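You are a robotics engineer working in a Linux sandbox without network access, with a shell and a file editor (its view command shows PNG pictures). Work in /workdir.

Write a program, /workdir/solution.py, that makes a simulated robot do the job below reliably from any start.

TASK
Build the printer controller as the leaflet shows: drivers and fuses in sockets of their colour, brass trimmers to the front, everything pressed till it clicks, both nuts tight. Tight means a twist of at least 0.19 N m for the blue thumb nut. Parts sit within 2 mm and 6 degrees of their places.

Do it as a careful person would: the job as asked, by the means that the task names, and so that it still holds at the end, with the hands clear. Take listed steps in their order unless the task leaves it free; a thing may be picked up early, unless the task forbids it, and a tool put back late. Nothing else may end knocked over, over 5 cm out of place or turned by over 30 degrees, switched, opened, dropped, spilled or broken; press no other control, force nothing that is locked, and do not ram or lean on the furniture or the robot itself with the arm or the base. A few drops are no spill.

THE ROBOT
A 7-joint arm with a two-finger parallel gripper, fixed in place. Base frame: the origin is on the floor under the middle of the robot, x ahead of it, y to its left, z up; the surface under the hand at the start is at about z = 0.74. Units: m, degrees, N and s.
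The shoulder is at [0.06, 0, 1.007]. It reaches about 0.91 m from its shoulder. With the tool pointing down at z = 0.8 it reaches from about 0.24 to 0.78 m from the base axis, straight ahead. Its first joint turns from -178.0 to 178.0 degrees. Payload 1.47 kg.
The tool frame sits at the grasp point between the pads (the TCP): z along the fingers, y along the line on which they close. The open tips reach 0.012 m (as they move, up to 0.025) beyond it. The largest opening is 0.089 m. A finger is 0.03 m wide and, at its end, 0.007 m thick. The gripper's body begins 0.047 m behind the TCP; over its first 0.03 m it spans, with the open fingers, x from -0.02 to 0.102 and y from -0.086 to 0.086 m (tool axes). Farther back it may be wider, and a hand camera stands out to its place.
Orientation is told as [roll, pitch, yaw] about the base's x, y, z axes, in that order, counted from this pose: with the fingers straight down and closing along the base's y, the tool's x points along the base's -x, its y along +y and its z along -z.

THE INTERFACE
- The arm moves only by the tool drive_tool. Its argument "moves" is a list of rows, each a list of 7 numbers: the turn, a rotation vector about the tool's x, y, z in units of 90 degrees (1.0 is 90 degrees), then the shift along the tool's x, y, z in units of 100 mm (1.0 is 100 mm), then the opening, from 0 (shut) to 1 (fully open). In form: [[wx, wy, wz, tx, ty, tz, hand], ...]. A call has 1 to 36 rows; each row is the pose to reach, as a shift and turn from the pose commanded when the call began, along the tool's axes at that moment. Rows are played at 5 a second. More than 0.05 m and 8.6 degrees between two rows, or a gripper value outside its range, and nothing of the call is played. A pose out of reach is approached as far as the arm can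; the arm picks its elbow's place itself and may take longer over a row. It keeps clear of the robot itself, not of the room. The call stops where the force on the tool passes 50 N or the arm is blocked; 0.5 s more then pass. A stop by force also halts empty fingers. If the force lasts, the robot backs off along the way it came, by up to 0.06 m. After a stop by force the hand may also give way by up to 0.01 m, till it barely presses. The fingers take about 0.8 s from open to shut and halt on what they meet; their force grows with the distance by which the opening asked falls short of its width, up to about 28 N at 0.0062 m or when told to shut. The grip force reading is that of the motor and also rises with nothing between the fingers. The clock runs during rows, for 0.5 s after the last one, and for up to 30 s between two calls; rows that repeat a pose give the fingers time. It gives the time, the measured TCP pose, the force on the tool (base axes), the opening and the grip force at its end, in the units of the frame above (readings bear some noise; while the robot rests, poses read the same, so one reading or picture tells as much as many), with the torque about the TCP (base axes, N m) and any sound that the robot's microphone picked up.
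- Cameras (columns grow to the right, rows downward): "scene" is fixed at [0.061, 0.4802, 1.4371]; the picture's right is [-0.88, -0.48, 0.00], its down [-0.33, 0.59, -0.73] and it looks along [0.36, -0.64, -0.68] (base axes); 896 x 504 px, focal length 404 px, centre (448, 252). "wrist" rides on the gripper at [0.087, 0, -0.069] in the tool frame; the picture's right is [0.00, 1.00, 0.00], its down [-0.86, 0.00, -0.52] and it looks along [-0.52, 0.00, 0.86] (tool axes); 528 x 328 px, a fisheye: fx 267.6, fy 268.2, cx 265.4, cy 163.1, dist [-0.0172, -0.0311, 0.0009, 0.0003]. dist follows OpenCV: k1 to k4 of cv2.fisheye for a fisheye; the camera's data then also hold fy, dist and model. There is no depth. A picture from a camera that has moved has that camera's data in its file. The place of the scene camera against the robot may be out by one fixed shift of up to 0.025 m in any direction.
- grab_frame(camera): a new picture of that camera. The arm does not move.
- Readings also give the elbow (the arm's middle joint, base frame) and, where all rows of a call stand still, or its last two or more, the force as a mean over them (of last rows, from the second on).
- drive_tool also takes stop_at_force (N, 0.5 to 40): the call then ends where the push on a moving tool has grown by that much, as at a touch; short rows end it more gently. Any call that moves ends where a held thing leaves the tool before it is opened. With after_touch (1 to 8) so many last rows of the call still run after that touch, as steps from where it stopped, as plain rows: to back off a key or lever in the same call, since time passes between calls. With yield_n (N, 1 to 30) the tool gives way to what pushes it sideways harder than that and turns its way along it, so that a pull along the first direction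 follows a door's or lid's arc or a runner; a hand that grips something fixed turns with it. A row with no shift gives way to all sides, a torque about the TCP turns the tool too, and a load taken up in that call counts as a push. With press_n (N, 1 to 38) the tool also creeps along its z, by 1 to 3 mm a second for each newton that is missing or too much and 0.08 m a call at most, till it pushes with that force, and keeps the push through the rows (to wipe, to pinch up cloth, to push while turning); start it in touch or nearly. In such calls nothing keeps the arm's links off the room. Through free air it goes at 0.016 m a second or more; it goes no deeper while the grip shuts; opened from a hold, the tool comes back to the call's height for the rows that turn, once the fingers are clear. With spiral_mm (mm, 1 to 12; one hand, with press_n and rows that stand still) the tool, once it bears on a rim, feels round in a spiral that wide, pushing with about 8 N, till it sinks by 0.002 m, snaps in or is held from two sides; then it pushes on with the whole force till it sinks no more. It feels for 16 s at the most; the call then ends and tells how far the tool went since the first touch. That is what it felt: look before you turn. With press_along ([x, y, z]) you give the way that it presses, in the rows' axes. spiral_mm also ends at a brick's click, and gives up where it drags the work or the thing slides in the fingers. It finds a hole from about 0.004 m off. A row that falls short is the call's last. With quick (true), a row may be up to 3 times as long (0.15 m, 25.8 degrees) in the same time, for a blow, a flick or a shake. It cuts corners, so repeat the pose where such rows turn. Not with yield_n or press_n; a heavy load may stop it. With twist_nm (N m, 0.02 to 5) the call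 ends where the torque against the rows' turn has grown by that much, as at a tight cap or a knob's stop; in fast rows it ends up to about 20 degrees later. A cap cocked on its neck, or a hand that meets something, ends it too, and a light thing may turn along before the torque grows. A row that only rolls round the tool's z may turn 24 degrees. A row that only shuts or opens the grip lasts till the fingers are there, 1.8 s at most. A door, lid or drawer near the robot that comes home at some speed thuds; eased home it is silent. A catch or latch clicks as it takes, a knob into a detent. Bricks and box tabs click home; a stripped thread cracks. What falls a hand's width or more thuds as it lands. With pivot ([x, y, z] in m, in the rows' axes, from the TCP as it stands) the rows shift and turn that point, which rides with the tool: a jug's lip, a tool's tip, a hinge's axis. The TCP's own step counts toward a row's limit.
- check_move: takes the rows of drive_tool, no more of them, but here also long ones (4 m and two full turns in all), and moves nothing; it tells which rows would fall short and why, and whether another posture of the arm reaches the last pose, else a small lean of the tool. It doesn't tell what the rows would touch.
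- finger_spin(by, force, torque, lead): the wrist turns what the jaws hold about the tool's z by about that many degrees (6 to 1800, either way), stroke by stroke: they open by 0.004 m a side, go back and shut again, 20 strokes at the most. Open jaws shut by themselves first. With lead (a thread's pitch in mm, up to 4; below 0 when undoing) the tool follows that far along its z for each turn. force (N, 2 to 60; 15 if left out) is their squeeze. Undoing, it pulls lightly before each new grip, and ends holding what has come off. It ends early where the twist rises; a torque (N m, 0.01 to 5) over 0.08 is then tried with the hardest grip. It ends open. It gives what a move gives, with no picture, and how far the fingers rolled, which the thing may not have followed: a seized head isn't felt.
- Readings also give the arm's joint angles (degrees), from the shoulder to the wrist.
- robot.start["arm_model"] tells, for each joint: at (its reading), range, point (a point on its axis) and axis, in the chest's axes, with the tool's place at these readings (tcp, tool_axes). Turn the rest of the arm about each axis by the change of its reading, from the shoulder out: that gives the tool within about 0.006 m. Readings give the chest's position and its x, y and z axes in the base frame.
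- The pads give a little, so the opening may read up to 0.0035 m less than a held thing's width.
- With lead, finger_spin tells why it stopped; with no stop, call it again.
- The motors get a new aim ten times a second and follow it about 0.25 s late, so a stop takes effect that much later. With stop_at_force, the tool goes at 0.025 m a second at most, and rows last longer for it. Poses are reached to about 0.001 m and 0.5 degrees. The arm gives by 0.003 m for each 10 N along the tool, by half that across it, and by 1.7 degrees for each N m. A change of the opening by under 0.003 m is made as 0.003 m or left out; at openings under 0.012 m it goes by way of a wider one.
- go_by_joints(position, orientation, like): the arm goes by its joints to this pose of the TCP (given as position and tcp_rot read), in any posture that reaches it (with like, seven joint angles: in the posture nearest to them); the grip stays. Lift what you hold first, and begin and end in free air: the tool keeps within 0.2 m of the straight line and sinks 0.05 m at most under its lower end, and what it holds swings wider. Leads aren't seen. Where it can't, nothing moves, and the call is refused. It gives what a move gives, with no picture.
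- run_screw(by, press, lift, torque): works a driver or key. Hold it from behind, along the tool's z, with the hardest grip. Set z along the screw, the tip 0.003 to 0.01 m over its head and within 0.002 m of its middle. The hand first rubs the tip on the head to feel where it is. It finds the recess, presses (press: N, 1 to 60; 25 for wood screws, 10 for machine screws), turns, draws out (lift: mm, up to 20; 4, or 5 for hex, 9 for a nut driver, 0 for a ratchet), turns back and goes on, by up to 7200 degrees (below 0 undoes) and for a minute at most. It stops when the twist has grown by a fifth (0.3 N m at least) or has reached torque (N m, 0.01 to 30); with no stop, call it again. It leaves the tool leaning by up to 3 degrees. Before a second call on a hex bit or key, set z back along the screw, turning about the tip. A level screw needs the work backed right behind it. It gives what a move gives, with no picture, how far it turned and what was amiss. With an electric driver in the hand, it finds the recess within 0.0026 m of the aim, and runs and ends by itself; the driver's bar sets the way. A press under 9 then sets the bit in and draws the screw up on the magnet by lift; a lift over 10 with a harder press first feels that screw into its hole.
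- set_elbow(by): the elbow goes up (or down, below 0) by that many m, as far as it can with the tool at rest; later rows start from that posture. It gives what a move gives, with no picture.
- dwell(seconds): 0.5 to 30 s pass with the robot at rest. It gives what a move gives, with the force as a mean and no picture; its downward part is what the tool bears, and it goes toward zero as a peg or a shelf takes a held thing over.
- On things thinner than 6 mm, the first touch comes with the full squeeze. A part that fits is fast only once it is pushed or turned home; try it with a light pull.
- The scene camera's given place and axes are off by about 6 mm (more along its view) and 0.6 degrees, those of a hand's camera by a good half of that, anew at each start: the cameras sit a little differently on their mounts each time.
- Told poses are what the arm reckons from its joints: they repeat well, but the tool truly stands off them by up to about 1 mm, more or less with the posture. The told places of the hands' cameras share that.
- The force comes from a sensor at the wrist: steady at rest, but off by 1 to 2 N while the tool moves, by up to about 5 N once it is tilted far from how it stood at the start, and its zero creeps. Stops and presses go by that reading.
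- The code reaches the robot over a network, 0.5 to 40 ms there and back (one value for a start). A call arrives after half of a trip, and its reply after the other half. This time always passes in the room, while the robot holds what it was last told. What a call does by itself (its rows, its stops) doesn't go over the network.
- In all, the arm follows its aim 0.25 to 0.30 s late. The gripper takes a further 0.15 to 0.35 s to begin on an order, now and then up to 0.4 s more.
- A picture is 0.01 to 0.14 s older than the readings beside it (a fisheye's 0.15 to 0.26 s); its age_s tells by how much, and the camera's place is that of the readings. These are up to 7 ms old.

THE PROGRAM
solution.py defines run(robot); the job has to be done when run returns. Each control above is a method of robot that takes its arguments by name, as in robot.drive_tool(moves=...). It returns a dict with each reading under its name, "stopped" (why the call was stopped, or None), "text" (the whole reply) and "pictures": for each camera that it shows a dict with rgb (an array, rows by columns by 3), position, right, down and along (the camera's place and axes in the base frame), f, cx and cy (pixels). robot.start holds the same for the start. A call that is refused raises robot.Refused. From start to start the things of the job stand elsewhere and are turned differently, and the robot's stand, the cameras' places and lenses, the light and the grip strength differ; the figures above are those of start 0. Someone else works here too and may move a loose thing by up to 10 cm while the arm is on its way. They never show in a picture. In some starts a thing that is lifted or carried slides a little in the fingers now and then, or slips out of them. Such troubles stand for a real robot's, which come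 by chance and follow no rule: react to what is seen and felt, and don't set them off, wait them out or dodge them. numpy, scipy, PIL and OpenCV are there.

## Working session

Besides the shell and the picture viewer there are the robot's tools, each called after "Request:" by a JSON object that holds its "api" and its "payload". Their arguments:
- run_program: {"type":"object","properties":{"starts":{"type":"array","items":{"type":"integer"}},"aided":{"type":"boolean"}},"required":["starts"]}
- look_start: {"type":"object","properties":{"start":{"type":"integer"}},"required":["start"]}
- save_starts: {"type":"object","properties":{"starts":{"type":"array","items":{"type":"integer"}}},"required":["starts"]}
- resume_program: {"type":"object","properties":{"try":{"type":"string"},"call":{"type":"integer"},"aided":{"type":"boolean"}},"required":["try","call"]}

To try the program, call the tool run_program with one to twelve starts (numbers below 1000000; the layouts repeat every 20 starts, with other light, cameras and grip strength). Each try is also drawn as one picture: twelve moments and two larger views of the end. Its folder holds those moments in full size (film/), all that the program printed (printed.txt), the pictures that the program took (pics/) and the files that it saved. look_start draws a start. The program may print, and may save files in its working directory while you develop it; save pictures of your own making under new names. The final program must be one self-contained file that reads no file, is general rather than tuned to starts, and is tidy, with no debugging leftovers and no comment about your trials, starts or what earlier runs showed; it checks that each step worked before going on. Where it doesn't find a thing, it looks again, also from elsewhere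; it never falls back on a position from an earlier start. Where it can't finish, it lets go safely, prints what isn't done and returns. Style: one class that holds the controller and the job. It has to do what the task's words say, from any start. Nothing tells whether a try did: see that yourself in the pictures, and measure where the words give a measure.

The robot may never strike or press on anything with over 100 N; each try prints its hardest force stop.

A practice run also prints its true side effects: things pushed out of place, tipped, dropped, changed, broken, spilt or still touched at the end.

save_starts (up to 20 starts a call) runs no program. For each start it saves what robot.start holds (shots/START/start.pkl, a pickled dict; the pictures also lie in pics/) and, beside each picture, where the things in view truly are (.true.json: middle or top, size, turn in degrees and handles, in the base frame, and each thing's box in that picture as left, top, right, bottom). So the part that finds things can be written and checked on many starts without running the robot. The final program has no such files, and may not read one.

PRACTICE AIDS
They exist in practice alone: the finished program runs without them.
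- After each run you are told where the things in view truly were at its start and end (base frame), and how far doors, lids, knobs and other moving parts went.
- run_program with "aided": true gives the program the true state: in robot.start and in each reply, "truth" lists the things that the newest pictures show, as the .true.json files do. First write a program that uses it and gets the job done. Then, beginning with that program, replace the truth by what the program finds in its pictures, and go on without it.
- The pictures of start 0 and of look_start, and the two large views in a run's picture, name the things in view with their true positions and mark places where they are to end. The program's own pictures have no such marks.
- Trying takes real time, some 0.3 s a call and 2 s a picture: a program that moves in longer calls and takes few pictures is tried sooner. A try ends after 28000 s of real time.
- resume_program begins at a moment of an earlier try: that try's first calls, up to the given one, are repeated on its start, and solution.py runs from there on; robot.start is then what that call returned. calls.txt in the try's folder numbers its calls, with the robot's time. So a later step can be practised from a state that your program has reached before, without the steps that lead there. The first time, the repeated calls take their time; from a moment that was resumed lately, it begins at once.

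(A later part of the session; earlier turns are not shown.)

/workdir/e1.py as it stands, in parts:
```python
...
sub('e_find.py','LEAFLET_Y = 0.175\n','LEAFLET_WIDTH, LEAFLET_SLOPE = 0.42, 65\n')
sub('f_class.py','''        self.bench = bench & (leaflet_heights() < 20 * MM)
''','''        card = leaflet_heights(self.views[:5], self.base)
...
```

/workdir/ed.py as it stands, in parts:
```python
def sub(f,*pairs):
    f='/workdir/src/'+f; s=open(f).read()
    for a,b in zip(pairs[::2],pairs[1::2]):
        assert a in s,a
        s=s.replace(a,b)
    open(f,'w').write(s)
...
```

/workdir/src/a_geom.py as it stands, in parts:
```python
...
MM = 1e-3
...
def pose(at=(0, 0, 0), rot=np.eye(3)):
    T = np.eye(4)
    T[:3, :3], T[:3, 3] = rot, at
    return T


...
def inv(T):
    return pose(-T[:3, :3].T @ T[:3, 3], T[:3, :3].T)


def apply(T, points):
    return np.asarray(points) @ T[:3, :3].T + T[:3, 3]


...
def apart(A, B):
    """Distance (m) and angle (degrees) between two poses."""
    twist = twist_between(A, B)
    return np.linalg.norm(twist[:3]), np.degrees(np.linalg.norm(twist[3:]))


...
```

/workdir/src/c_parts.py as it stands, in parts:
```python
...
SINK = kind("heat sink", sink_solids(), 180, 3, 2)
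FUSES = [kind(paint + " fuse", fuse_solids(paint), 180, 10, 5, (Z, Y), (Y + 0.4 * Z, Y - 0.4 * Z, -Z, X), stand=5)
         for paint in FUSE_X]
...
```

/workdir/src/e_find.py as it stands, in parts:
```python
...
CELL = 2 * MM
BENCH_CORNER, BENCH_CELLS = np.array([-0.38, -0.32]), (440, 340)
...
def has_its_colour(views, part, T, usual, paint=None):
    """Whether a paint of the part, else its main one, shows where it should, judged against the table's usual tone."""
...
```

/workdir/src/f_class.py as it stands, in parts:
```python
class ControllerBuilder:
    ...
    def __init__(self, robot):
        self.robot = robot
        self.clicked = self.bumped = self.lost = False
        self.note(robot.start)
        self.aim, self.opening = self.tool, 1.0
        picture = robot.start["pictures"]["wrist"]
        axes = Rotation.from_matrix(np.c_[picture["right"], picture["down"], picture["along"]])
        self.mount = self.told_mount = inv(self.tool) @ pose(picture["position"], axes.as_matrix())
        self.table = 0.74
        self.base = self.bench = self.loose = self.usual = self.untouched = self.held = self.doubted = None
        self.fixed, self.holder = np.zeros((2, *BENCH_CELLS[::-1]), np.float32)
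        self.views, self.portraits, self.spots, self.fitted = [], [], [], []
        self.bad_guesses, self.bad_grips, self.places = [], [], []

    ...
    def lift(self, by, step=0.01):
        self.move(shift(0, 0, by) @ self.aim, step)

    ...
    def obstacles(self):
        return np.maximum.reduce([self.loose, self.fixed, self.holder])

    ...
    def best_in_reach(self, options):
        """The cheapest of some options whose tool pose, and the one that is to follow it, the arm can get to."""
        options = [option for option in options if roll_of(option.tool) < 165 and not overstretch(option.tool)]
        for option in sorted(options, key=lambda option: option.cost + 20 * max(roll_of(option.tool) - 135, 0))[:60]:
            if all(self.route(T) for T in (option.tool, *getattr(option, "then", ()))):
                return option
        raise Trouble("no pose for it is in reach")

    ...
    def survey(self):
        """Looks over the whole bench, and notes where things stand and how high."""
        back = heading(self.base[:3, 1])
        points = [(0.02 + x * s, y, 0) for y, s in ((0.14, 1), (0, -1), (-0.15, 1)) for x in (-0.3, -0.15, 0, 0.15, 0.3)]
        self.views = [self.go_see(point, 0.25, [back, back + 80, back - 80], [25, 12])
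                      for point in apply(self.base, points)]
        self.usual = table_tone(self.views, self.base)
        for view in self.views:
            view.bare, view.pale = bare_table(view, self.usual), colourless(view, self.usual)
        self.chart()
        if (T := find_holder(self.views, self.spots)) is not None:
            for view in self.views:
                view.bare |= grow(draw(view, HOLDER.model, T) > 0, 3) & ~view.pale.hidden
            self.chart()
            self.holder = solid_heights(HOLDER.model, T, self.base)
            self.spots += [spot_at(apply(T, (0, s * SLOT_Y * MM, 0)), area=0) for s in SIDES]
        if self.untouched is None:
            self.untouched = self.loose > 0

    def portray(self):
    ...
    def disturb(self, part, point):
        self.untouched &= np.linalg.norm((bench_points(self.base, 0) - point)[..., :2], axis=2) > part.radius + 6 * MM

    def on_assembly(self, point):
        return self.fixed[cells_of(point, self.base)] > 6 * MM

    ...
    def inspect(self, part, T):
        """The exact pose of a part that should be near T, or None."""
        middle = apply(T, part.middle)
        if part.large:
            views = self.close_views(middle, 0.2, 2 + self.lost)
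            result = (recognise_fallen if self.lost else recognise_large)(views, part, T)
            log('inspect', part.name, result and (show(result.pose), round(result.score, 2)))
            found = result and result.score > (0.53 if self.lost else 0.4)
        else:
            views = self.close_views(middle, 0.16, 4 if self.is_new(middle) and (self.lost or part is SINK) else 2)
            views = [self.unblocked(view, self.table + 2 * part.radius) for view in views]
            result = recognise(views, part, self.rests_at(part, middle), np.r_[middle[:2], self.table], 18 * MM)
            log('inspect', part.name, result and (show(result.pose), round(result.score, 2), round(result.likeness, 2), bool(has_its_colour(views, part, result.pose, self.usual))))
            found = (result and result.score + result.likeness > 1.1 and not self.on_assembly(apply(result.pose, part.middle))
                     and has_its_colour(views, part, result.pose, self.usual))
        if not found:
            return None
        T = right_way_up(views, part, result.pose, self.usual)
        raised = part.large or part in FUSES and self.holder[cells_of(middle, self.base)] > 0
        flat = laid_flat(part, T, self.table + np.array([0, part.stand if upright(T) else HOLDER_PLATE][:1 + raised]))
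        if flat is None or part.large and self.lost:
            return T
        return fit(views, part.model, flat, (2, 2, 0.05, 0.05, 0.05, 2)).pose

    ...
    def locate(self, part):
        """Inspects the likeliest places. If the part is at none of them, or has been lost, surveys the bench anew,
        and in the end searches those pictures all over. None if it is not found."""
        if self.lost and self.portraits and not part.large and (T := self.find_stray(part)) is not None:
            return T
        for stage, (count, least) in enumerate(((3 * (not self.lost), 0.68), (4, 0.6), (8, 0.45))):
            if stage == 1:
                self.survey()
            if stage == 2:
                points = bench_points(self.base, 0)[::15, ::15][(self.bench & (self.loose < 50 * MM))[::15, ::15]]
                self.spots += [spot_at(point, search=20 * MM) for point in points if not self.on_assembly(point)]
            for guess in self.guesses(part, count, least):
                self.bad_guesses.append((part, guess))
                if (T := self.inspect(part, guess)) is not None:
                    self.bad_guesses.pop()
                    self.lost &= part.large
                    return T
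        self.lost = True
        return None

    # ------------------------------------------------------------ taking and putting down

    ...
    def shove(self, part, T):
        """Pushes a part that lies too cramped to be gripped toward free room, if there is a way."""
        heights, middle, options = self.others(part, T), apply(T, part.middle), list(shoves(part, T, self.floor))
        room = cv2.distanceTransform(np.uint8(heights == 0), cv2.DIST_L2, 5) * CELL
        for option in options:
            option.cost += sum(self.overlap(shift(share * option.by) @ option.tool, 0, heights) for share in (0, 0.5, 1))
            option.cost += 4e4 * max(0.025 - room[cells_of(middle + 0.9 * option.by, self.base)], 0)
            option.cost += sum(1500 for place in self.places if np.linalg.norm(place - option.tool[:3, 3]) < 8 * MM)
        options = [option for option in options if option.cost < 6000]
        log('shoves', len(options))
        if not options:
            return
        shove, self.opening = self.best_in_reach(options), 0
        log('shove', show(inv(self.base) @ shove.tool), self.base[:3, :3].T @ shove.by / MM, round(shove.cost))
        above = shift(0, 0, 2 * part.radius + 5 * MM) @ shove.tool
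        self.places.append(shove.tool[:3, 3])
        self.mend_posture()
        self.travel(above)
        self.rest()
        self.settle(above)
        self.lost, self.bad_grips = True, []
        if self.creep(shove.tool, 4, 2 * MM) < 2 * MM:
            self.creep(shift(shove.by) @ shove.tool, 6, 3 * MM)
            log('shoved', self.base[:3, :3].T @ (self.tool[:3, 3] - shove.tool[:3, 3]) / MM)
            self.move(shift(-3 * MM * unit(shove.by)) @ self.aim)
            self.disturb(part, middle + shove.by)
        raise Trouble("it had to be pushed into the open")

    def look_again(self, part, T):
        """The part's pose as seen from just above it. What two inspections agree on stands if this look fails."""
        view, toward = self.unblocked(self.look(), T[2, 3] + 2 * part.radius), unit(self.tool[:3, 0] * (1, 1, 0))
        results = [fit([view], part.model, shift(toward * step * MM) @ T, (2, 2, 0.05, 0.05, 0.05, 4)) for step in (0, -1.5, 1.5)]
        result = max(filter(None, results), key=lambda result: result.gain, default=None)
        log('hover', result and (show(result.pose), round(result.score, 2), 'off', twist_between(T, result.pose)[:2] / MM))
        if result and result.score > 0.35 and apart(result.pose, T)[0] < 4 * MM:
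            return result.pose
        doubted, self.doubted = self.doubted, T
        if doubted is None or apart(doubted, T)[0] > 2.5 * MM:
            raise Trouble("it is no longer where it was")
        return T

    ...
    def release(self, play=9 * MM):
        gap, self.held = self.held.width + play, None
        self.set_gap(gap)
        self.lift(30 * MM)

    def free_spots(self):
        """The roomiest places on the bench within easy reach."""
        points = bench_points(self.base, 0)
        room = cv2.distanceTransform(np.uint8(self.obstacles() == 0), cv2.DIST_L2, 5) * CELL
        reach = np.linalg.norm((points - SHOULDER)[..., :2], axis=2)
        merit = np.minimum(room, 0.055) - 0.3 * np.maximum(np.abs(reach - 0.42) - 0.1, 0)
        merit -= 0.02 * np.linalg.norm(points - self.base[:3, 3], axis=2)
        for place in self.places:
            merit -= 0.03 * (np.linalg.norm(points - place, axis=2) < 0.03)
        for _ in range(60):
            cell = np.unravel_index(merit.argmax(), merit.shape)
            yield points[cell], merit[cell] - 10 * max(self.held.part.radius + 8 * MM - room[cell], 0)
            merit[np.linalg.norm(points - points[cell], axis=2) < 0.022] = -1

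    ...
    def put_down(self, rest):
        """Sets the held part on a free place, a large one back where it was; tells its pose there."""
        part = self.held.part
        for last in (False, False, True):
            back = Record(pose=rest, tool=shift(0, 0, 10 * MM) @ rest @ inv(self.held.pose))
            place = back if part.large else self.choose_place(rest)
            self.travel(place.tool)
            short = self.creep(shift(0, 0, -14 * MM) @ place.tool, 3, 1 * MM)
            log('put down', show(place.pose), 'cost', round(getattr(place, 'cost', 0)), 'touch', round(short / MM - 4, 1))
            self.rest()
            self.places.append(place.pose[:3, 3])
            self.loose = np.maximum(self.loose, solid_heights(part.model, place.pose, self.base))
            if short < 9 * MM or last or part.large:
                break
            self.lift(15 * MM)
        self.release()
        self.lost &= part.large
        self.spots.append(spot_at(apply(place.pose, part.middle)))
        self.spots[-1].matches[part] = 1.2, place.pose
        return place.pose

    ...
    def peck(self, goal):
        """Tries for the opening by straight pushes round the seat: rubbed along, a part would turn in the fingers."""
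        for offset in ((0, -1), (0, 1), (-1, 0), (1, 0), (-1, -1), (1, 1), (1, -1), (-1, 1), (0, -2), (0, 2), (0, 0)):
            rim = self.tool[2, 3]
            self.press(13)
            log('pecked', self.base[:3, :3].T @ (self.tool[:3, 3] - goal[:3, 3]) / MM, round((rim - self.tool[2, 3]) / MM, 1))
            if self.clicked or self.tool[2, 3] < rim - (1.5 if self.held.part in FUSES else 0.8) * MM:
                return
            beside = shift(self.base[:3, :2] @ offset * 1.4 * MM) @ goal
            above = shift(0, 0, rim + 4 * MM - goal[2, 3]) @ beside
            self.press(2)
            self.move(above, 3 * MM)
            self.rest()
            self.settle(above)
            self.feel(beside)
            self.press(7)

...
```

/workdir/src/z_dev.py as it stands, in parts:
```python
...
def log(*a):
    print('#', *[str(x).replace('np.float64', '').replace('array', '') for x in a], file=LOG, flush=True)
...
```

```bash
cd /workdir; cat src/e_find.py src/z_dev.py; cat x3.py; cat ed.py; cat nt
```

```text
# ---------------------------------------------------------------- finding things by their looks

PAINTS = dict(red=(1.35, 0.35, 0.3), green=(0.45, 1.15, 0.62), purple=(0.78, 0.45, 1.05), white=(2, 1.95, 1.85),
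              blue=(0.42, 0.66, 1.35), yellow=(1.6, 1.35, 0.3), black=(0.33, 0.33, 0.34), brass=(1.5, 1.25, 0.75),
              metal=(1.7, 1.7, 1.7), steel=(1.3, 1.3, 1.3), slate=(0.62, 0.62, 0.65), navy=(0.28, 0.42, 0.72),
              pine=(0.4, 1, 0.6), teal=(0.4, 0.8, 0.75), ivory=(1.6, 1.55, 1.42))
HUES = dict(red=-8, yellow=-80, green=-132, blue=120, purple=55)
TABLE_GREY = 0.45


def face_colours(model, T):
    """The colours to be expected of the table and of each face."""
    colours = np.full((len(model.shade), 3), TABLE_GREY, np.float32)
    upward = np.r_[1, np.maximum(model.normal @ T[2, :3], 0)]
    for (paint, _), shade in model.shades.items():
        here, dim = model.shade == shade, 0.3 if paint.endswith("metal") else 0.55
        light = (dim + (1 - dim) * upward[here, None]) * (0.4 if paint.startswith("dark") else 1)
        colours[here] *= light * PAINTS[paint.split()[-1]]
    return colours


def tones(rgb):
    """Logarithmic colours, with hue counting for more than brightness."""
    logs = np.log(rgb + 0.05)
    return 1.7 * logs - 0.7 * logs.mean(-1, keepdims=True)


def likeness(plan, model, T, margin=4):
    """How like the model (1 is exactly) the plan looks, for each shift of T; and the shift of the first entry."""
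    window = left, top, right, bottom = window_round(plan, apply(T, model.points), margin + 1)
    faces = draw(plan, model, T, window, 4)
    drawn, solid = (cv2.resize(image, (right - left, bottom - top), interpolation=cv2.INTER_AREA)
                    for image in (face_colours(model, T)[faces], np.float32(faces > 0)))
    shadow = 0.5 * blur(solid, 5 * MM / plan.step) * (1 - solid)
    mask = grow(solid > 0.5, margin).astype(np.float32)
    wanted = tones(blur(drawn * (1 - shadow[..., None]), plan.softness))
    wanted = (wanted - wanted[mask > 0].mean(0)) * mask[..., None]
    seen = tones(plan.rgb)
    seen[plan.hidden] = np.median(seen, axis=(0, 1))

    def slide(image, kernel):
        return cv2.matchTemplate(np.ascontiguousarray(image), kernel, cv2.TM_CCORR)

    spread = slide((seen ** 2).sum(2), mask) - sum(slide(seen[..., c], mask) ** 2 for c in range(3)) / mask.sum()
    return 2 * slide(seen, wanted) / (spread + (wanted ** 2).sum()), np.array([-left, -top])


def best_matches(plan, model, poses):
    """Each of the poses, shifted to where it suits the plan best, as (likeness, pose), the best first."""
    found = []
    for T in poses:
        scores, first = likeness(plan, model, T)
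        _, score, _, at = cv2.minMaxLoc(scores)
        found.append((score, shift(*(first + at) * (plan.step, -plan.step), 0) @ T))
    return sorted(found, key=lambda match: -match[0])


def find_large(view, model, T, half, turns):
    """The likeness and pose of a large flat thing in a square round T, turned from it by up to so many degrees."""
    for half, yaws in ((half, range(-turns, turns, 5)), (0.19, range(-3, 4))):
        plan = plan_view(view, T[:3, 3], half, half / 110)
        score, T = best_matches(plan, model, [T @ turn(Z, yaw) for yaw in yaws])[0]
    return score, T


def recognise_large(views, part, T):
    """The fit of the board or cover as it lies level near T."""
    return fit(views, part.model, find_large(views[0], part.model, T, 0.2, 10)[1], (5, 5, 2, 1, 1, 3), (3, 2, 1, 1))


def recognise_fallen(views, part, T):
    """The fit of the board or cover as it lies near T at any height and slope."""
    starts = []
    for height in (-12, 0, 12, 24, 36):
        _, S = find_large(views[0], part.model, shift(0, 0, height * MM) @ T, 0.2, 15)
        for pitch, roll in itertools.product((0, -10, 10), (0, -18, 18)):
            tilted = S @ turn(Y, pitch) @ turn(X, roll)
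            starts.append((sum(result.gain for view in views if (result := compare(view, part.model, tilted, 4))), tilted))
    results = [fit(views, part.model, S, (10, 10, 10, 15, 15, 5), (5, 4, 3, 2, 1, 1))
               for _, S in sorted(starts, key=lambda start: -start[0])[:5]]
    return max(filter(None, results), key=lambda result: result.score, default=None)


# ---------------------------------------------------------------- a height map of the bench

CELL = 2 * MM
BENCH_CORNER, BENCH_CELLS = np.array([-0.38, -0.32]), (440, 340)
LEAFLET_WIDTH, LEAFLET_SLOPE = 0.42, 65
LEVELS = np.array([2, 6, 10, 14, 19, 25, 33, 43, 55, 70, 88, 108, 130]) * MM


def table_tone(views, base):
    """The colour that prevails round the base."""
    points = bench_points(base, 0)[60:260:4, 80:330:4]
    seen = [sample(view, tones(view.rgb), points)[sample(view, np.float32(~view.hidden), points) > 0.9] for view in views]
    return np.median(np.concatenate(seen), axis=0)


def bare_table(view, usual):
    """The pixels that show the table: large smooth patches of its colour, at least in part as bright as usual."""
    tone = blur(tones(view.rgb), 0.9)
    slope = np.sqrt(sum((np.gradient(tone, axis=axis) ** 2).mean(2) for axis in (0, 1)))
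    grey = (tone - usual).mean(2)
    alike = (np.abs(tone - usual - grey[..., None]).max(2) < 0.13) & (np.abs(grey) < 0.7) & ~view.hidden
    if not alike.any():
        return alike
    smooth = alike & ~grow(slope > 0.012 + 1.5 * np.percentile(slope[alike], 35), 1)
    _, patch, stats, _ = cv2.connectedComponentsWithStats(np.uint8(smooth), connectivity=4)
    area, plain = stats[:, cv2.CC_STAT_AREA], np.bincount(patch.ravel(), ((grey < 0.3) & (grey > -0.5)).ravel())
    return grow(smooth & ((area > 1200) & (plain > 0.1 * area))[patch], 2) & ~view.hidden


def colourless(view, usual):
    """The view with everything of a strong colour left out."""
    coloured = np.ptp(blur(tones(view.rgb), 0.9) - usual, axis=2) > 0.5
    return Record(**{**vars(view), "hidden": view.hidden | coloured})


def bench_points(base, z):
    cells = BENCH_CORNER + pixel_grid(BENCH_CELLS) * CELL
    return apply(base, np.dstack([cells, np.full(cells.shape[:2], z)]))


def height_map(views, base):
    """How high things may stand on each cell, and the cells of the bench. Space is empty where a fifth of
    the views see the table through it."""
    masks = [np.dstack([view.bare, ~view.hidden]).astype(np.float32) for view in views]
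    heights = np.zeros(BENCH_CELLS[::-1], np.float32)
    for z, above in zip(LEVELS, np.r_[LEVELS[1:], 0.2]):
        points = bench_points(base, z)
        bare, seen = sum((sample(view, mask, points) > 0.5) * 1 for view, mask in zip(views, masks)).transpose(2, 0, 1)
        if z == LEVELS[0]:
            stats = cv2.connectedComponentsWithStats(np.uint8(~grow(bare <= 0.7 * seen, 3)))[2][1:]
            left, top, width, depth, _ = stats[stats[:, cv2.CC_STAT_AREA].argmax()]
            bench = np.zeros(bare.shape, bool)
            bench[max(top - 2, 0):top + depth + 2, max(left - 2, 0):left + width + 2] = True
        heights[(bare < np.maximum(seen / 5, 1)) & (seen > 0) & bench & (heights > z - 20 * MM)] = (z + above) / 2
    return heights, bench


def leaflet_heights(views, base):
    """The height map of the leaflet that leans at the back. Its paper passes for table, so it is found by its outline."""
    def outline(inset):
        foot = [(x, inset, 0) for x in np.linspace(-0.2, 0.2, 24)]
        sides = [(s * (LEAFLET_WIDTH / 2 - inset), up, 0) for s in SIDES for up in np.linspace(0.01, 0.06, 6)]
        return apply(turn(X, LEAFLET_SLOPE), foot + sides)

    grid = itertools.product(np.arange(-0.1, 0.15, 0.01), np.arange(0.15, 0.29, 0.005), range(-18, 19, 2))
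    poses = [base @ shift(x, y, 0) @ turn(Z, yaw) for x, y, yaw in grid]
    edges = [np.array([apply(T, points) for T in poses]) for points in (outline(5 * MM), outline(-5 * MM))]
    contrast = 0
    for view in views:
        light = np.where(view.hidden, np.float32(np.nan), blur(tones(view.rgb)[..., 0], 1))
        inside, outside = (sample(view, light, points, np.nan) for points in edges)
        contrast += np.nansum(np.clip(inside - outside, -0.3, 0.3), axis=1)
    x, y, _ = np.float32(apply(inv(poses[contrast.argmax()]), bench_points(base, 0))).transpose(2, 0, 1)
    rise = np.clip((y + 5 * MM) * np.tan(np.radians(LEAFLET_SLOPE)), 0, 0.28)
    return np.float32(rise * (np.abs(x) < LEAFLET_WIDTH / 2 + 8 * MM))


def cells_of(points, base):
    """Row and column of the cells under points."""
    cells = np.round((apply(inv(base), points)[..., :2] - BENCH_CORNER) / CELL).astype(int)
    return tuple(np.clip(cells[..., i], 0, BENCH_CELLS[i] - 1) for i in (1, 0))


def solid_heights(model, T, base):
    """The height map of a model."""
    heights = np.zeros(BENCH_CELLS[::-1], np.float32)
    solids = [apply(T, corners_of(*box)) for box in zip(model.low, model.high)]
    for corners in sorted(solids, key=lambda corners: corners[:, 2].max()):
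        outline = cv2.convexHull(np.int32(np.c_[cells_of(corners, base)[::-1]]))
        cv2.fillConvexPoly(heights, outline, corners[:, 2].max() - base[2, 3])
    return heights


def widened(heights, by):
    return cv2.dilate(heights, cv2.getStructuringElement(cv2.MORPH_ELLIPSE, (2 * round(by / CELL) + 1,) * 2))


def spot_at(point, area=1.0, search=8 * MM):
    """A place where a small part may be: area is that of the patch round it, matches how like each part it looks."""
    return Record(at=point, area=area, search=search, matches={})


def spots_on(taken, base):
    """Points that cover the small things in a map of taken cells, each with the area of its patch."""
    taken = np.uint8(grow(~grow(~taken, 2), 2))
    _, patch, stats, _ = cv2.connectedComponentsWithStats(taken, connectivity=4)
    inside = cv2.distanceTransform(taken, cv2.DIST_L2, 5) * CELL
    inside = blur(inside * ~grow(inside > 34 * MM, 20), 1)
    points, spots = bench_points(base, 0), []
    while inside.max() > 4 * MM:
        cell = np.unravel_index(inside.argmax(), inside.shape)
        spots.append(spot_at(points[cell], stats[patch[cell], cv2.CC_STAT_AREA] * CELL ** 2))
        inside[np.linalg.norm(points - points[cell], axis=2) < max(15 * MM, 1.3 * inside.max())] = 0
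    return spots


def plan_of(view, part, middle, search):
    step = max(np.linalg.norm(view.camera[:3, 3] - middle) / view.focal[0], part.radius / 26)
    return plan_view(view, middle, search + part.radius + 16 * step, step)


def find_small(view, part, rests, spot, search, turn_step=15):
    """How like a part the view looks within some distance of a spot: (likeness, pose), the best first."""
    plan = plan_of(view, part, spot + 6 * MM * Z, search)
    return best_matches(plan, part.model, [shift(spot) @ turn(Z, yaw) @ rest for rest, period in rests
                                           for yaw in range(0, period, turn_step)])


def views_of(views, spot):
    """The views that show a spot, those from straight above first."""
    def clear(view):
        ring = spot + 15 * MM * np.array([[X, Y, -X, -Y, 0 * Z]])
        return sample(view, np.float32(view.hidden), ring, outside=1).max() == 0

    return sorted(filter(clear, views), key=lambda view: np.linalg.norm(view.camera[:3, 3] - spot))


def likeness_at(views, part, T):
    """How like the part at this very pose the views look."""
    scores = []
    for view in views:
        field, (x, y) = likeness(plan_of(view, part, apply(T, part.middle), 0), part.model, T)
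        scores.append(field[max(-y - 1, 0):2 - y, max(-x - 1, 0):2 - x].max())
    return float(np.mean(scores))


def has_its_colour(views, part, T, usual, paint=None):
    """Whether a paint of the part, else its main one, shows where it should, judged against the table's usual tone."""
    paint = paint or part.paint
    own = [shade for (name, _), shade in part.model.shades.items() if name == paint]
    pixels = np.concatenate([view.rgb[np.isin(part.model.shade, own)[draw(view, part.model, T)] & ~view.hidden]
                             for view in views])
    if not len(pixels):
        return False
    red, green, blue = np.median(tones(pixels), axis=0) - usual
    strength, hue = np.hypot(red - green, blue - green), heading((red - green, blue - green))
    return strength > 0.3 and abs(wrap(hue - HUES[paint])) < 24 if paint in HUES else strength < 0.55


def right_way_up(views, part, T, usual):
    """T, or T turned over if that is where the blue hub shows, by which alone the fan's faces differ."""
    poses = [T, T @ shift(part.middle) @ DOWN @ shift(-part.middle)] if part is FAN else [T]
    toward = np.mean([view.camera[:3, 3] for view in views], axis=0) - T[:3, 3]
    return max(poses, key=lambda S: (has_its_colour(views, part, S, usual, "blue"), -S[:3, 2] @ toward))


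def find_holder(views, spots):
    """The pose of the fuse holder at one of these spots, or None."""
    matches = [find_small(view.pale, HOLDER, HOLDER.rests, spot.at, 16 * MM)[0]
               for spot in spots if spot.area > 0.002 for view in views_of(views, spot.at)[:1]]
    results = [fit([view.pale for view in views_of(views, T[:3, 3])[:3]], HOLDER.model, T, (3, 3, 0.05, 0.05, 0.05, 8))
               for _, T in sorted(matches, key=lambda match: -match[0])[:8]]
    best = max(filter(None, results), key=lambda result: result.score, default=None)
    return best.pose if best and best.score > 0.5 else None


def recognise(views, part, rests, spot, search):
    """The pose of a part near a spot that suits close views best, with its fit and likeness; or None."""
    guesses = [sorted((match for view in views for match in find_small(view, part, [rest], spot, search, 10)),
                      key=lambda match: -match[0]) for rest in rests]
    best, found = max(matches[0][0] for matches in guesses), []
    for matches in guesses:
        tried = []
        for score, T in matches:
            if score > 0.65 * best and all(apart(T, S)[1] > 40 for S in tried) and len(tried) < 4:
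                tried.append(T)
                loose = (2, 2, 3, 2, 2, 6) if T[2, 2] > 0.9 else (2, 2, 3, 10, 10, 6)
                if result := fit(views, part.model, T, loose):
                    result.likeness = likeness_at(views, part, result.pose)
                    found.append(result)
    if not found:
        return None
    first = max(found, key=lambda result: result.score + result.likeness)
    rivals = [result for result in found if result.score + result.likeness > first.score + first.likeness - 0.25]
    return max(rivals, key=lambda result: result.gain / abs(first.gain) + result.likeness)


# ---------------------------------------------------------------- finding a part that has fallen on the assembly

def changed(view, earlier, z):
    """The pixels that differ from an earlier view from the same stance, other than by light or a slight shift."""
    points = on_level(view, pixel_grid(view.size), z)
    now, then = blur(tones(view.rgb), 0.6), sample(earlier, blur(tones(earlier.rgb), 0.6), points)
    light = cv2.medianBlur(np.uint8(np.clip((now - then)[::4, ::4] * 100 + 128, 0, 255)), 21)
    then += cv2.resize(light, view.size) / np.float32(100) - 1.28
    differs = np.maximum(now - cv2.dilate(then, None), cv2.erode(then, None) - now).max(2) > 0.28
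    differs &= ~view.hidden & (sample(earlier, np.float32(earlier.hidden), points, outside=1) == 0)
    solid = ~grow(~grow(differs, 2), 4)
    return ~grow(~grow(solid, 7), 5)


def stray_point(views, base, radius):
    """The middle of the likeliest lump of this radius that would fill the views' changed pixels, and how well it does."""
    steps = np.arange(-0.17, 0.17, CELL), np.arange(-0.08, 0.08, CELL), np.arange(0.003, 0.07, CELL)
    points = apply(base, np.stack(np.meshgrid(*steps, indexing="ij"), -1))
    flat = points.reshape(len(points), -1, 3)
    votes = sum(sample(view, np.float32(view.changed), flat) for view in views)
    voters = sum(sample(view, np.float32(~view.hidden), flat) for view in views)
    share = gaussian_filter((votes / np.maximum(voters, 3)).reshape(points.shape[:3]) ** 2, 0.3 * radius / CELL)
    return points.reshape(-1, 3)[share.argmax()], share.max()


def cut_out(view, usual):
    """The view with all that has not changed painted over as bare table."""
    keep = blur(np.float32(view.changed), 0.8)[..., None]
    table = np.exp((usual + 0.7 * usual.mean()) / 1.7) - 0.05
    return Record(**{**vars(view), "rgb": np.float32(view.rgb * keep + table * (1 - keep))})


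def tumbled_pose(views, cut, part, middle):
    """The pose of a part that lies anyhow round a point. cut are the views with their background painted over."""
    ups = [up for up in itertools.product((-1, 0, 1), repeat=3) if any(up) and (part.period == 360 or up[:2] >= (0, 0))]
    poses = [shift(middle) @ turn(Z, yaw) @ pose(rot=resting(part.model, unit(np.array(up)))[:3, :3]) @ shift(-part.middle)
             for up in ups for yaw in range(0, 360 if any(up[:2]) else part.period, 20)]
    plans = [plan_of(view, part, middle, 0) for view in cut]
    scores = [np.mean([likeness(plan, part.model, T)[0].max() for plan in plans]) for T in poses]
    tried, found = [], []
    for T in (poses[i] for i in np.argsort(scores)[::-1]):
        if len(tried) < 12 and all(apart(T, S)[1] > 35 for S in tried):
            tried.append(T)
            if result := fit(views, part.model, T, (3, 3, 4, 15, 15, 15), (3, 2, 1, 1)):
                result.likeness = likeness_at(cut, part, result.pose)
                found.append(result)
    return max(found, key=lambda result: result.score + result.likeness, default=None)


import pickle, time, sys, traceback
np.set_printoptions(precision=1, suppress=True, linewidth=200)
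SHOTS = []
_look = ControllerBuilder.look
def _logged_look(self):
    v = _look(self)
    v.joints = self.joints
    f = sys._getframe(1); names = []
    while f and len(names) < 5:
        if f.f_code.co_name[0] != '<': names.append(f.f_code.co_name)
        f = f.f_back
    v.name = '<'.join(names); v.number = len(SHOTS); v.step = len(self.fitted)
    v.truth = getattr(self.robot, 'truth', None)
    if self.held:
        v.hold, v.part = self.held.pose, self.held.part.name
        c = apply(self.tool @ self.held.pose, self.held.part.middle)
        near = [t for t in v.truth or [] if isinstance(t, dict) and 'centre' in t and v.part.split()[0] in t['name'] and v.part.split()[-1] in t['name']]
        if near:
            t = min(near, key=lambda t: np.linalg.norm(c - t['centre'])); ax = turn(Z, heading(self.tool[:3, 1]) - 90)[:3, :3]
            log('truth in hand', ax.T @ (t['centre'] - c) / MM, 'tilt', t.get('tilt'), 'yaw', round(wrap(t['yaw'] - heading((self.tool @ self.held.pose)[:3, 0]))))
    SHOTS.append(packed(v))
    return v
ControllerBuilder.look = _logged_look
def packed(v):
    d = dict(vars(v)); d['rgb'] = np.uint8(np.round(v.rgb * 255)); d.pop('hidden'); d.pop('bare', 0); d.pop('pale', 0); return d
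def unpacked(d):
    v = Record(**d); v.rgb = v.rgb.astype(np.float32) / 255; v.hidden = hidden_by_hand(v, 2); return v
_stray = ControllerBuilder.find_stray
def _logged_stray(self, part):
    r = _stray(self, part)
    near = sorted(truly(self, part), key=lambda t: np.linalg.norm(t[0] - self.base[:3, 3] / MM))
    log('  truth stray', [(apply(inv(self.base), np.array(t[0]) * MM) / MM, round(wrap(t[1] - heading(self.base[:3, 0]))), t[2]) for t in near if abs(apply(inv(self.base), np.array(t[0]) * MM)[1]) < 0.08], 'found', r is not None and apply(inv(self.base) @ r, part.middle) / MM)
    return r
ControllerBuilder.find_stray = _logged_stray
def truly(b, part):
    return [(np.round(np.array(t['centre']) * 1000).tolist(), t['yaw'], t['tilt']) for t in getattr(b.robot, 'truth', None) or [] if part.name.split()[0] in t['name'] and part.name.split()[-1] in t['name']]
_inspect = ControllerBuilder.inspect
def _logged_inspect(self, part, T):
    r = _inspect(self, part, T)
    c = apply(T if r is None else r, part.middle) / MM; near = sorted(truly(self, part), key=lambda t: np.linalg.norm(t[0] - c))[:1]
    if near and (r is None or not upright(r) or np.linalg.norm(near[0][0] - c) > 2.5): log('  truth', 'NOT FOUND' * (r is None), near[0][0] - c, *near[0][1:])
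    return r
ControllerBuilder.inspect = _logged_inspect
def show(T):
    return np.round(np.r_[T[:3, 3] * 1000, Rotation.from_matrix(T[:3, :3]).as_euler('xyz', degrees=True)], 1).tolist()

LOG = open('log.txt', 'w')
_KEEP = ('stops so far', 'mean force','clock','position','tcp_rot','ft_force','torque','finger_gap','grasp_force','joint angles','elbow','chest position','chest axes',"joints allow a turn about the tool's z of")
def log(*a):
    print('#', *[str(x).replace('np.float64', '').replace('array', '') for x in a], file=LOG, flush=True)
LIMIT = [3500]
class Spy:
    def __init__(self, robot, n=0):
        self.r, self.start, self.n, self.Refused, self.spent = robot, robot.start, n, robot.Refused, 0
    def __getattr__(self, name):
        def call(**kw):
            self.n += 1
            if self.n > LIMIT[0]: raise KeyboardInterrupt('call limit')
            f = sys._getframe(1); who = []
            while f and len(who) < 4:
                if f.f_code.co_name not in ('play', 'move', '<genexpr>', '<listcomp>', '<lambda>', 'run', '_logged_look'): who.append(f.f_code.co_name)
                f = f.f_back
            t = time.time(); o = getattr(self.r, name)(**kw); self.spent += time.time() - t
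            if 'truth' in o: self.truth = o['truth']
            o['text'] = o['text'].split('truth:')[0]
            extra = [l.replace('the force on the tool changed by as much as was asked; the commanded pose now lies on the', 'TOUCH').split(" row's line")[0][:420] for l in o['text'].split('\n') if l.split(':')[0] not in _KEEP]
            opts = {k: v for k, v in kw.items() if k not in ('moves', 'press_along')}
            def out(*a): print(self.n, *a, file=LOG, flush=True)
            if name == 'check_move':
                if 'every row' not in o['text']: out('check', '<'.join(who[1:3]), o['text'][18:130])
            elif name == 'grab_frame': out('picture', len(SHOTS), '<'.join(who[1:]))
            elif name != 'dwell' or extra:
                out('<'.join(who[:2]), name if name != 'drive_tool' else len(kw['moves']), *opts.values(), *np.round(np.array(o['position']) * 1000, 1), o['tcp_rot'], 'F', o['ft_force'], 'g', round(o['finger_gap'] * 1000, 1), 'q7', int(o['joint angles'][6]), *extra)
            return o
        return call
ALL = {p.name: p for p in [BOARD, COVER, *SMALL_PARTS]}
def checkpoint(b, tag):
    b.rest()
    d = {k: v for k, v in vars(b).items() if k not in ('robot', 'views', 'fitted', 'held', 'portraits')}
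    if b.portraits is not getattr(checkpoint, 'lastp', None):
        checkpoint.lastp, checkpoint.pfile = b.portraits, f'portraits_{tag}.pkl'
        pickle.dump([packed(v) for v in b.portraits], open(checkpoint.pfile, 'wb'))
    d['portrait_file'], d['masks'] = checkpoint.pfile, [np.packbits(v.hidden) for v in b.portraits]
    d['bad_guesses'] = [(p.name, T) for p, T in b.bad_guesses]
    d['spots'] = [Record(**{**vars(s), 'matches': {p.name: m for p, m in s.matches.items()}}) for s in b.spots]
    d['fitted'] = [p.name for p in b.fitted]; d['n'] = b.robot.n
    d['held'] = b.held and {**vars(b.held), 'part': b.held.part.name}
    if b.views is not getattr(checkpoint, 'last', None):
        checkpoint.last, checkpoint.file = b.views, f'survey_{tag}.pkl'
        pickle.dump([packed(v) for v in b.views], open(checkpoint.file, 'wb'))
    d['survey_file'] = checkpoint.file
    for k in ('loose', 'fixed', 'holder'): d[k] = cv2.imencode('.png', np.uint16(d[k] * 1e5))[1]
    pickle.dump(d, open(f'state_{tag}.pkl', 'wb'))
    log(f'==== checkpoint {tag} call {b.robot.n} real {time.time() - T0:.0f} sim {b.robot.spent:.0f}')
def restore(robot, folder, tag):
    d = pickle.load(open(f'{folder}/state_{tag}.pkl', 'rb'))
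    b = ControllerBuilder.__new__(ControllerBuilder)
    b.robot = robot and Spy(robot, d['n'])
    b.views = [unpacked(v) for v in pickle.load(open(f'{folder}/{d.pop("survey_file")}', 'rb'))]
    b.portraits = [unpacked(v) for v in pickle.load(open(f'{folder}/{d.pop("portrait_file")}', 'rb'))] if 'masks' in d else []
    for v, m in zip(b.portraits, d.pop('masks', [])): v.hidden = np.unpackbits(m).reshape(v.hidden.shape) > 0
    b.bad_grips = []; vars(b).update(d); b.fitted = [ALL[n] for n in b.fitted]
    b.bad_guesses = [(ALL[n], T) for n, T in d.get('bad_guesses', [])]
    b.usual = table_tone(b.views, b.base)
    for s in b.spots: s.matches = {ALL[n]: m for n, m in s.matches.items()}; s.search = getattr(s, 'search', 8 * MM)
    if b.held: b.held = Record(**{**b.held, 'part': ALL[b.held['part']]})
    for k in ('loose', 'fixed', 'holder'): setattr(b, k, cv2.imdecode(d[k], -1).astype(np.float32) / 1e5 if k in d else 0 * b.loose)
    for k, v in dict(lost=False, bumped=False, places=[], doubted=None, untouched=b.loose > 0, bench=b.loose != 0.05).items(): vars(b).setdefault(k, v)
    b.bad_grips = []
    return b
T0 = time.time()
def dev_run(robot, resume=None, until=99, body=None, only=None, limit=3500):
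    LIMIT[0] = limit
    import warnings; warnings.simplefilter('ignore')
    try:
        if resume: b = restore(robot, '/workdir/runs/' + resume[0], resume[1])
        else:
            b = ControllerBuilder(Spy(robot)); b.prepare()
            log('base', show(b.base), 'mount', twist_between(b.told_mount, b.mount)[:3] / MM, len(b.spots), 'spots')
        if body: return body(b)
        for i, (part, seat) in list(enumerate(leaflet()))[len(b.fitted):until]:
            if only and i not in only: continue
            checkpoint(b, i)
            if not b.fit_part(part, b.base @ seat): log('FAILED', part.name); print('FAILED', part.name); return
            b.note_fitted(part, b.base @ seat)
        checkpoint(b, len(b.fitted))
    except BaseException:
        print(traceback.format_exc()[-400:] if not isinstance(sys.exc_info()[1], Trouble) else sys.exc_info()[1]); log('END', traceback.format_exc())
    finally:
        pickle.dump(SHOTS, open('views.pkl', 'wb'))
RNG = np.random.default_rng(int(time.time()))
DROP = Record(armed=0, where='table')
_play = ControllerBuilder.play
def _dropping_play(self, poses, **options):
    caller = [f.name for f in traceback.extract_stack()[-5:]]
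    if DROP.armed and self.held and 'offer' in caller and not options:
        xy = np.abs([apply(inv(self.base), T[:3, 3])[:2] for T in poses])
        over = (xy[:, 0] < 0.125) & (xy[:, 1] < (0.05 if DROP.where == 'table' else 0.035))
        ok = np.flatnonzero(~over if DROP.where == 'table' else over)
        if self.held.part.large: ok = np.arange(len(poses))
        if len(ok):
            DROP.armed -= 1
            k = int(RNG.choice(ok)); k = max(k - 1, 0)
            poses = (list(poses) + [poses[-1]] * 3)[:k + 3]
            rows = self.rows(poses)
            for r in rows[k:]: r[6] = opening_for(min(self.held.width + 9 * MM, 0.088))
            self.note(self.robot.drive_tool(moves=rows)); self.aim = self.tool
            at = apply(poses[min(k + 1, len(poses) - 1)] @ self.held.pose, self.held.part.middle)
            log('INJECTED drop', self.held.part.name, 'at', apply(inv(self.base), at) / MM)
            return _play(self, [self.aim] * 4)
    return _play(self, poses, **options)
ControllerBuilder.play = _dropping_play
def drop_run(robot, steps, where='table', only=None, resume=None, limit=3500):
    DROP.where = where
    def body(b):
        for i, (part, seat) in enumerate(leaflet()):
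            if only and i not in only: continue
            checkpoint(b, i)
            DROP.armed = list(steps).count(i)
            if b.fit_part(part, b.base @ seat): b.note_fitted(part, b.base @ seat)
            else:
                log('FAILED', part.name); print('FAILED', part.name)
                return
        checkpoint(b, 20)
    dev_run(robot, body=body, limit=limit, resume=resume)
def sub(f,*pairs):
    f='/workdir/src/'+f; s=open(f).read()
    for a,b in zip(pairs[::2],pairs[1::2]):
        assert a in s,a
        s=s.replace(a,b)
    open(f,'w').write(s)
def between(f,a,b,new):
    f='/workdir/src/'+f; s=open(f).read(); i=s.index(a); j=s.index(b,i) if b else len(s)
    open(f,'w').write(s[:i]+new+s[j:])
#!/bin/bash
# nt run start [from-checkpoint] : compact notes
grep "^#" runs/$1_start$2/log.txt | grep -v "^# mend" | awk -v c="$3" 'c==""||$0~"checkpoint "c" "{on=1} on' | sed 's/^# //; s/[(),]//g; s/  */ /g; s/\[ /[/g' | awk '/^comb/{sub(/^comb \[[^ ]* /,"[");printf "%s",$0; next} {print}' | cut -c1-${4:-330}
```

```bash
cd /workdir; cp -r src src_bak4; cat > t.py <<'EOF'
from ed import *
sub('f_class.py',
'''        """The part's pose as seen from just above it. What two inspections agree on stands if this look fails."""''',
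'''        """The part's pose as seen from just above it. What two inspections agree on stands if this look fails.
        A heat sink is only seen to be there: in a single view, one fin passes for the next."""''',
'''apart(result.pose, T)[0] < 4 * MM:
            return result.pose
''','''apart(result.pose, T)[0] < 4 * MM:
            return T if part is SINK else result.pose
''',
'''            if short < 9 * MM or last or part.large:
                break
            self.lift(15 * MM)
        self.release()
''','''            if MM < short < 9 * MM or last or part.large:
                break
            self.lift(15 * MM)
        self.release()
        if not part.large:
            self.disturb(part, place.pose[:3, 3])
''',
'''        if self.untouched is None:
            self.untouched = self.loose > 0
''','''        self.untouched &= self.loose > 0
''',
'''self.usual = self.untouched = self.held''','''self.usual = self.held''',
'''        self.views, self.portraits, self.spots, self.fitted = [], [], [], []
''','''        self.untouched = np.ones(BENCH_CELLS[::-1], bool)
        self.views, self.portraits, self.spots, self.fitted = [], [], [], []
''',
'''        self.lost = True
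        return None

    # ------------------------------------------------------------ taking''','''        self.lost, self.untouched[:] = True, False
        return None

    # ------------------------------------------------------------ taking''',
'''        room = cv2.distanceTransform(np.uint8(self.obstacles() == 0), cv2.DIST_L2, 5) * CELL
        reach =''','''        free = (self.obstacles() == 0) & np.all(apply(inv(self.base), points)[..., :2] > KIT_CORNER, axis=2)
        room = cv2.distanceTransform(np.uint8(free), cv2.DIST_L2, 5) * CELL
        reach =''',
'''        options = [option for option in options if option.cost < 6000]
        log('shoves', len(options))
        if not options:
            return
        shove, self.opening = self.best_in_reach(options), 0
''','''        try:
            shove = self.best_in_reach(option for option in options if option.cost < 6000)
        except Trouble:
            return
        self.opening = 0
''',
'''            if self.clicked or self.tool[2, 3] < rim - (1.5 if self.held.part in FUSES else 0.8) * MM:
                return
''','''            sunk = rim - self.tool[2, 3] > (1.5 if self.held.part in FUSES else 0.8) * MM
            if self.clicked or sunk or self.tool[2, 3] < goal[2, 3] + 3 * MM:
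                return
''',
'''            found = (result and result.score + result.likeness > 1.1 and not self.on_assembly(apply(result.pose, part.middle))
                     and has_its_colour(views, part, result.pose, self.usual))
''','''            found = (result and result.score + result.likeness > (1.2 if part is SINK else 1.1)
                     and has_its_colour(views, part, result.pose, self.usual)
                     and not self.on_assembly(apply(result.pose, part.middle)))
''')
sub('e_find.py', '''LEAFLET_WIDTH, LEAFLET_SLOPE''' + ' = 0.42, 65\n', '''KIT_CORNER = (-0.24, -0.2)
LEAFLET_WIDTH, LEAFLET_SLOPE = 0.42, 65
''')
EOF
python3 t.py; grep -h "^# inspect heat sink" runs/03[5-8]_*/log.txt | sed 's/[(),]//g' | awk '{n=NF; print $(n-2)+$(n-1), $0}' | sort -n | head -30 | cut -c1-160
```

```text
-0.01 # inspect heat sink [459.9 133.4 749.4 90.1 -2.4 150.1] 0.07 -0.08 True
0.11 # inspect heat sink [486.0 335.3 747.0 97.7 0.2 58.1] 0.04 0.07 True
0.12 # inspect heat sink [510.3 -31.8 749.5 176.4 -88.9 -83.2] 0.08 0.04 True
0.13 # inspect heat sink [507.2 -43.1 747.5 -142.7 -78.8 -128.2] 0.09 0.04 True
0.14 # inspect heat sink [167.7 -317.0 737.7 0.2 -0.1 163.4] 0.06 0.08 True
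0.14 # inspect heat sink [431.0 -141.7 751.9 -179.4 9.3 132.3] 0.07 0.07 True
0.14 # inspect heat sink [559.4 112.8 748.0 85.5 5.5 78.8] 0.07 0.07 True
0.16 # inspect heat sink [302.6 -144.7 738.8 -0.3 0.0 61.4] 0.03 0.13 True
0.16 # inspect heat sink [408.6 162.3 745.5 78.0 7.5 179.2] 0.16 0.0 True
0.17 # inspect heat sink [319.4 -126.4 739.3 -0.2 0.1 169.6] 0.03 0.14 True
0.19 # inspect heat sink [395.2 165.2 751.1 -168.9 -1.3 -0.4] 0.15 0.04 True
0.19 # inspect heat sink [461.7 249.8 747.9 86.4 -2.3 2.4] 0.13 0.06 True
0.19 # inspect heat sink [461.7 42.0 750.3 174.9 5.4 66.4] 0.11 0.08 True
0.19 # inspect heat sink [98.8 335.2 750.5 82.5 -11.2 -41.2] 0.14 0.05 True
0.2 # inspect heat sink [259.4 434.2 747.6 -23.5 -82.2 72.3] 0.12 0.08 True
0.2 # inspect heat sink [292.4 452.2 753.2 -168.4 -2.6 144.2] 0.25 -0.05 True
0.2 # inspect heat sink [386.5 -112.5 752.2 170.3 -1.0 179.5] 0.13 0.07 True
0.22 # inspect heat sink [202.5 547.8 749.4 -132.9 -78.8 -179.0] 0.1 0.12 True
0.23 # inspect heat sink [217.0 472.1 747.6 -1.8 -87.9 -135.8] 0.17 0.06 True
0.23 # inspect heat sink [299.6 399.8 745.4 84.3 6.0 129.4] 0.11 0.12 False
0.23 # inspect heat sink [378.3 406.3 746.1 87.4 -5.2 -62.7] 0.13 0.1 True
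0.23 # inspect heat sink [460.4 249.8 747.6 87.2 -2.7 6.2] 0.14 0.09 True
0.24 # inspect heat sink [221.6 447.7 748.2 70.2 -83.3 -71.5] 0.05 0.19 True
0.24 # inspect heat sink [308.6 400.3 746.1 122.1 -81.5 -164.6] 0.1 0.14 False
0.24 # inspect heat sink [442.9 403.4 739.7 -0.2 0.7 30.2] 0.11 0.13 True
0.25 # inspect heat sink [445.5 -127.8 739.9 0.1 -0.8 179.5] 0.14 0.11 True
0.26 # inspect heat sink [400.9 -311.5 748.1 177.4 -74.7 103.4] 0.18 0.08 True
0.26 # inspect heat sink [466.5 20.5 749.7 114.1 -86.1 -22.3] 0.12 0.14 False
0.28 # inspect heat sink [243.9 534.2 749.4 86.9 -7.3 -129.6] 0.23 0.05 True
0.28 # inspect heat sink [248.2 480.7 752.0 -176.2 1.7 46.2] 0.11 0.17 True
```

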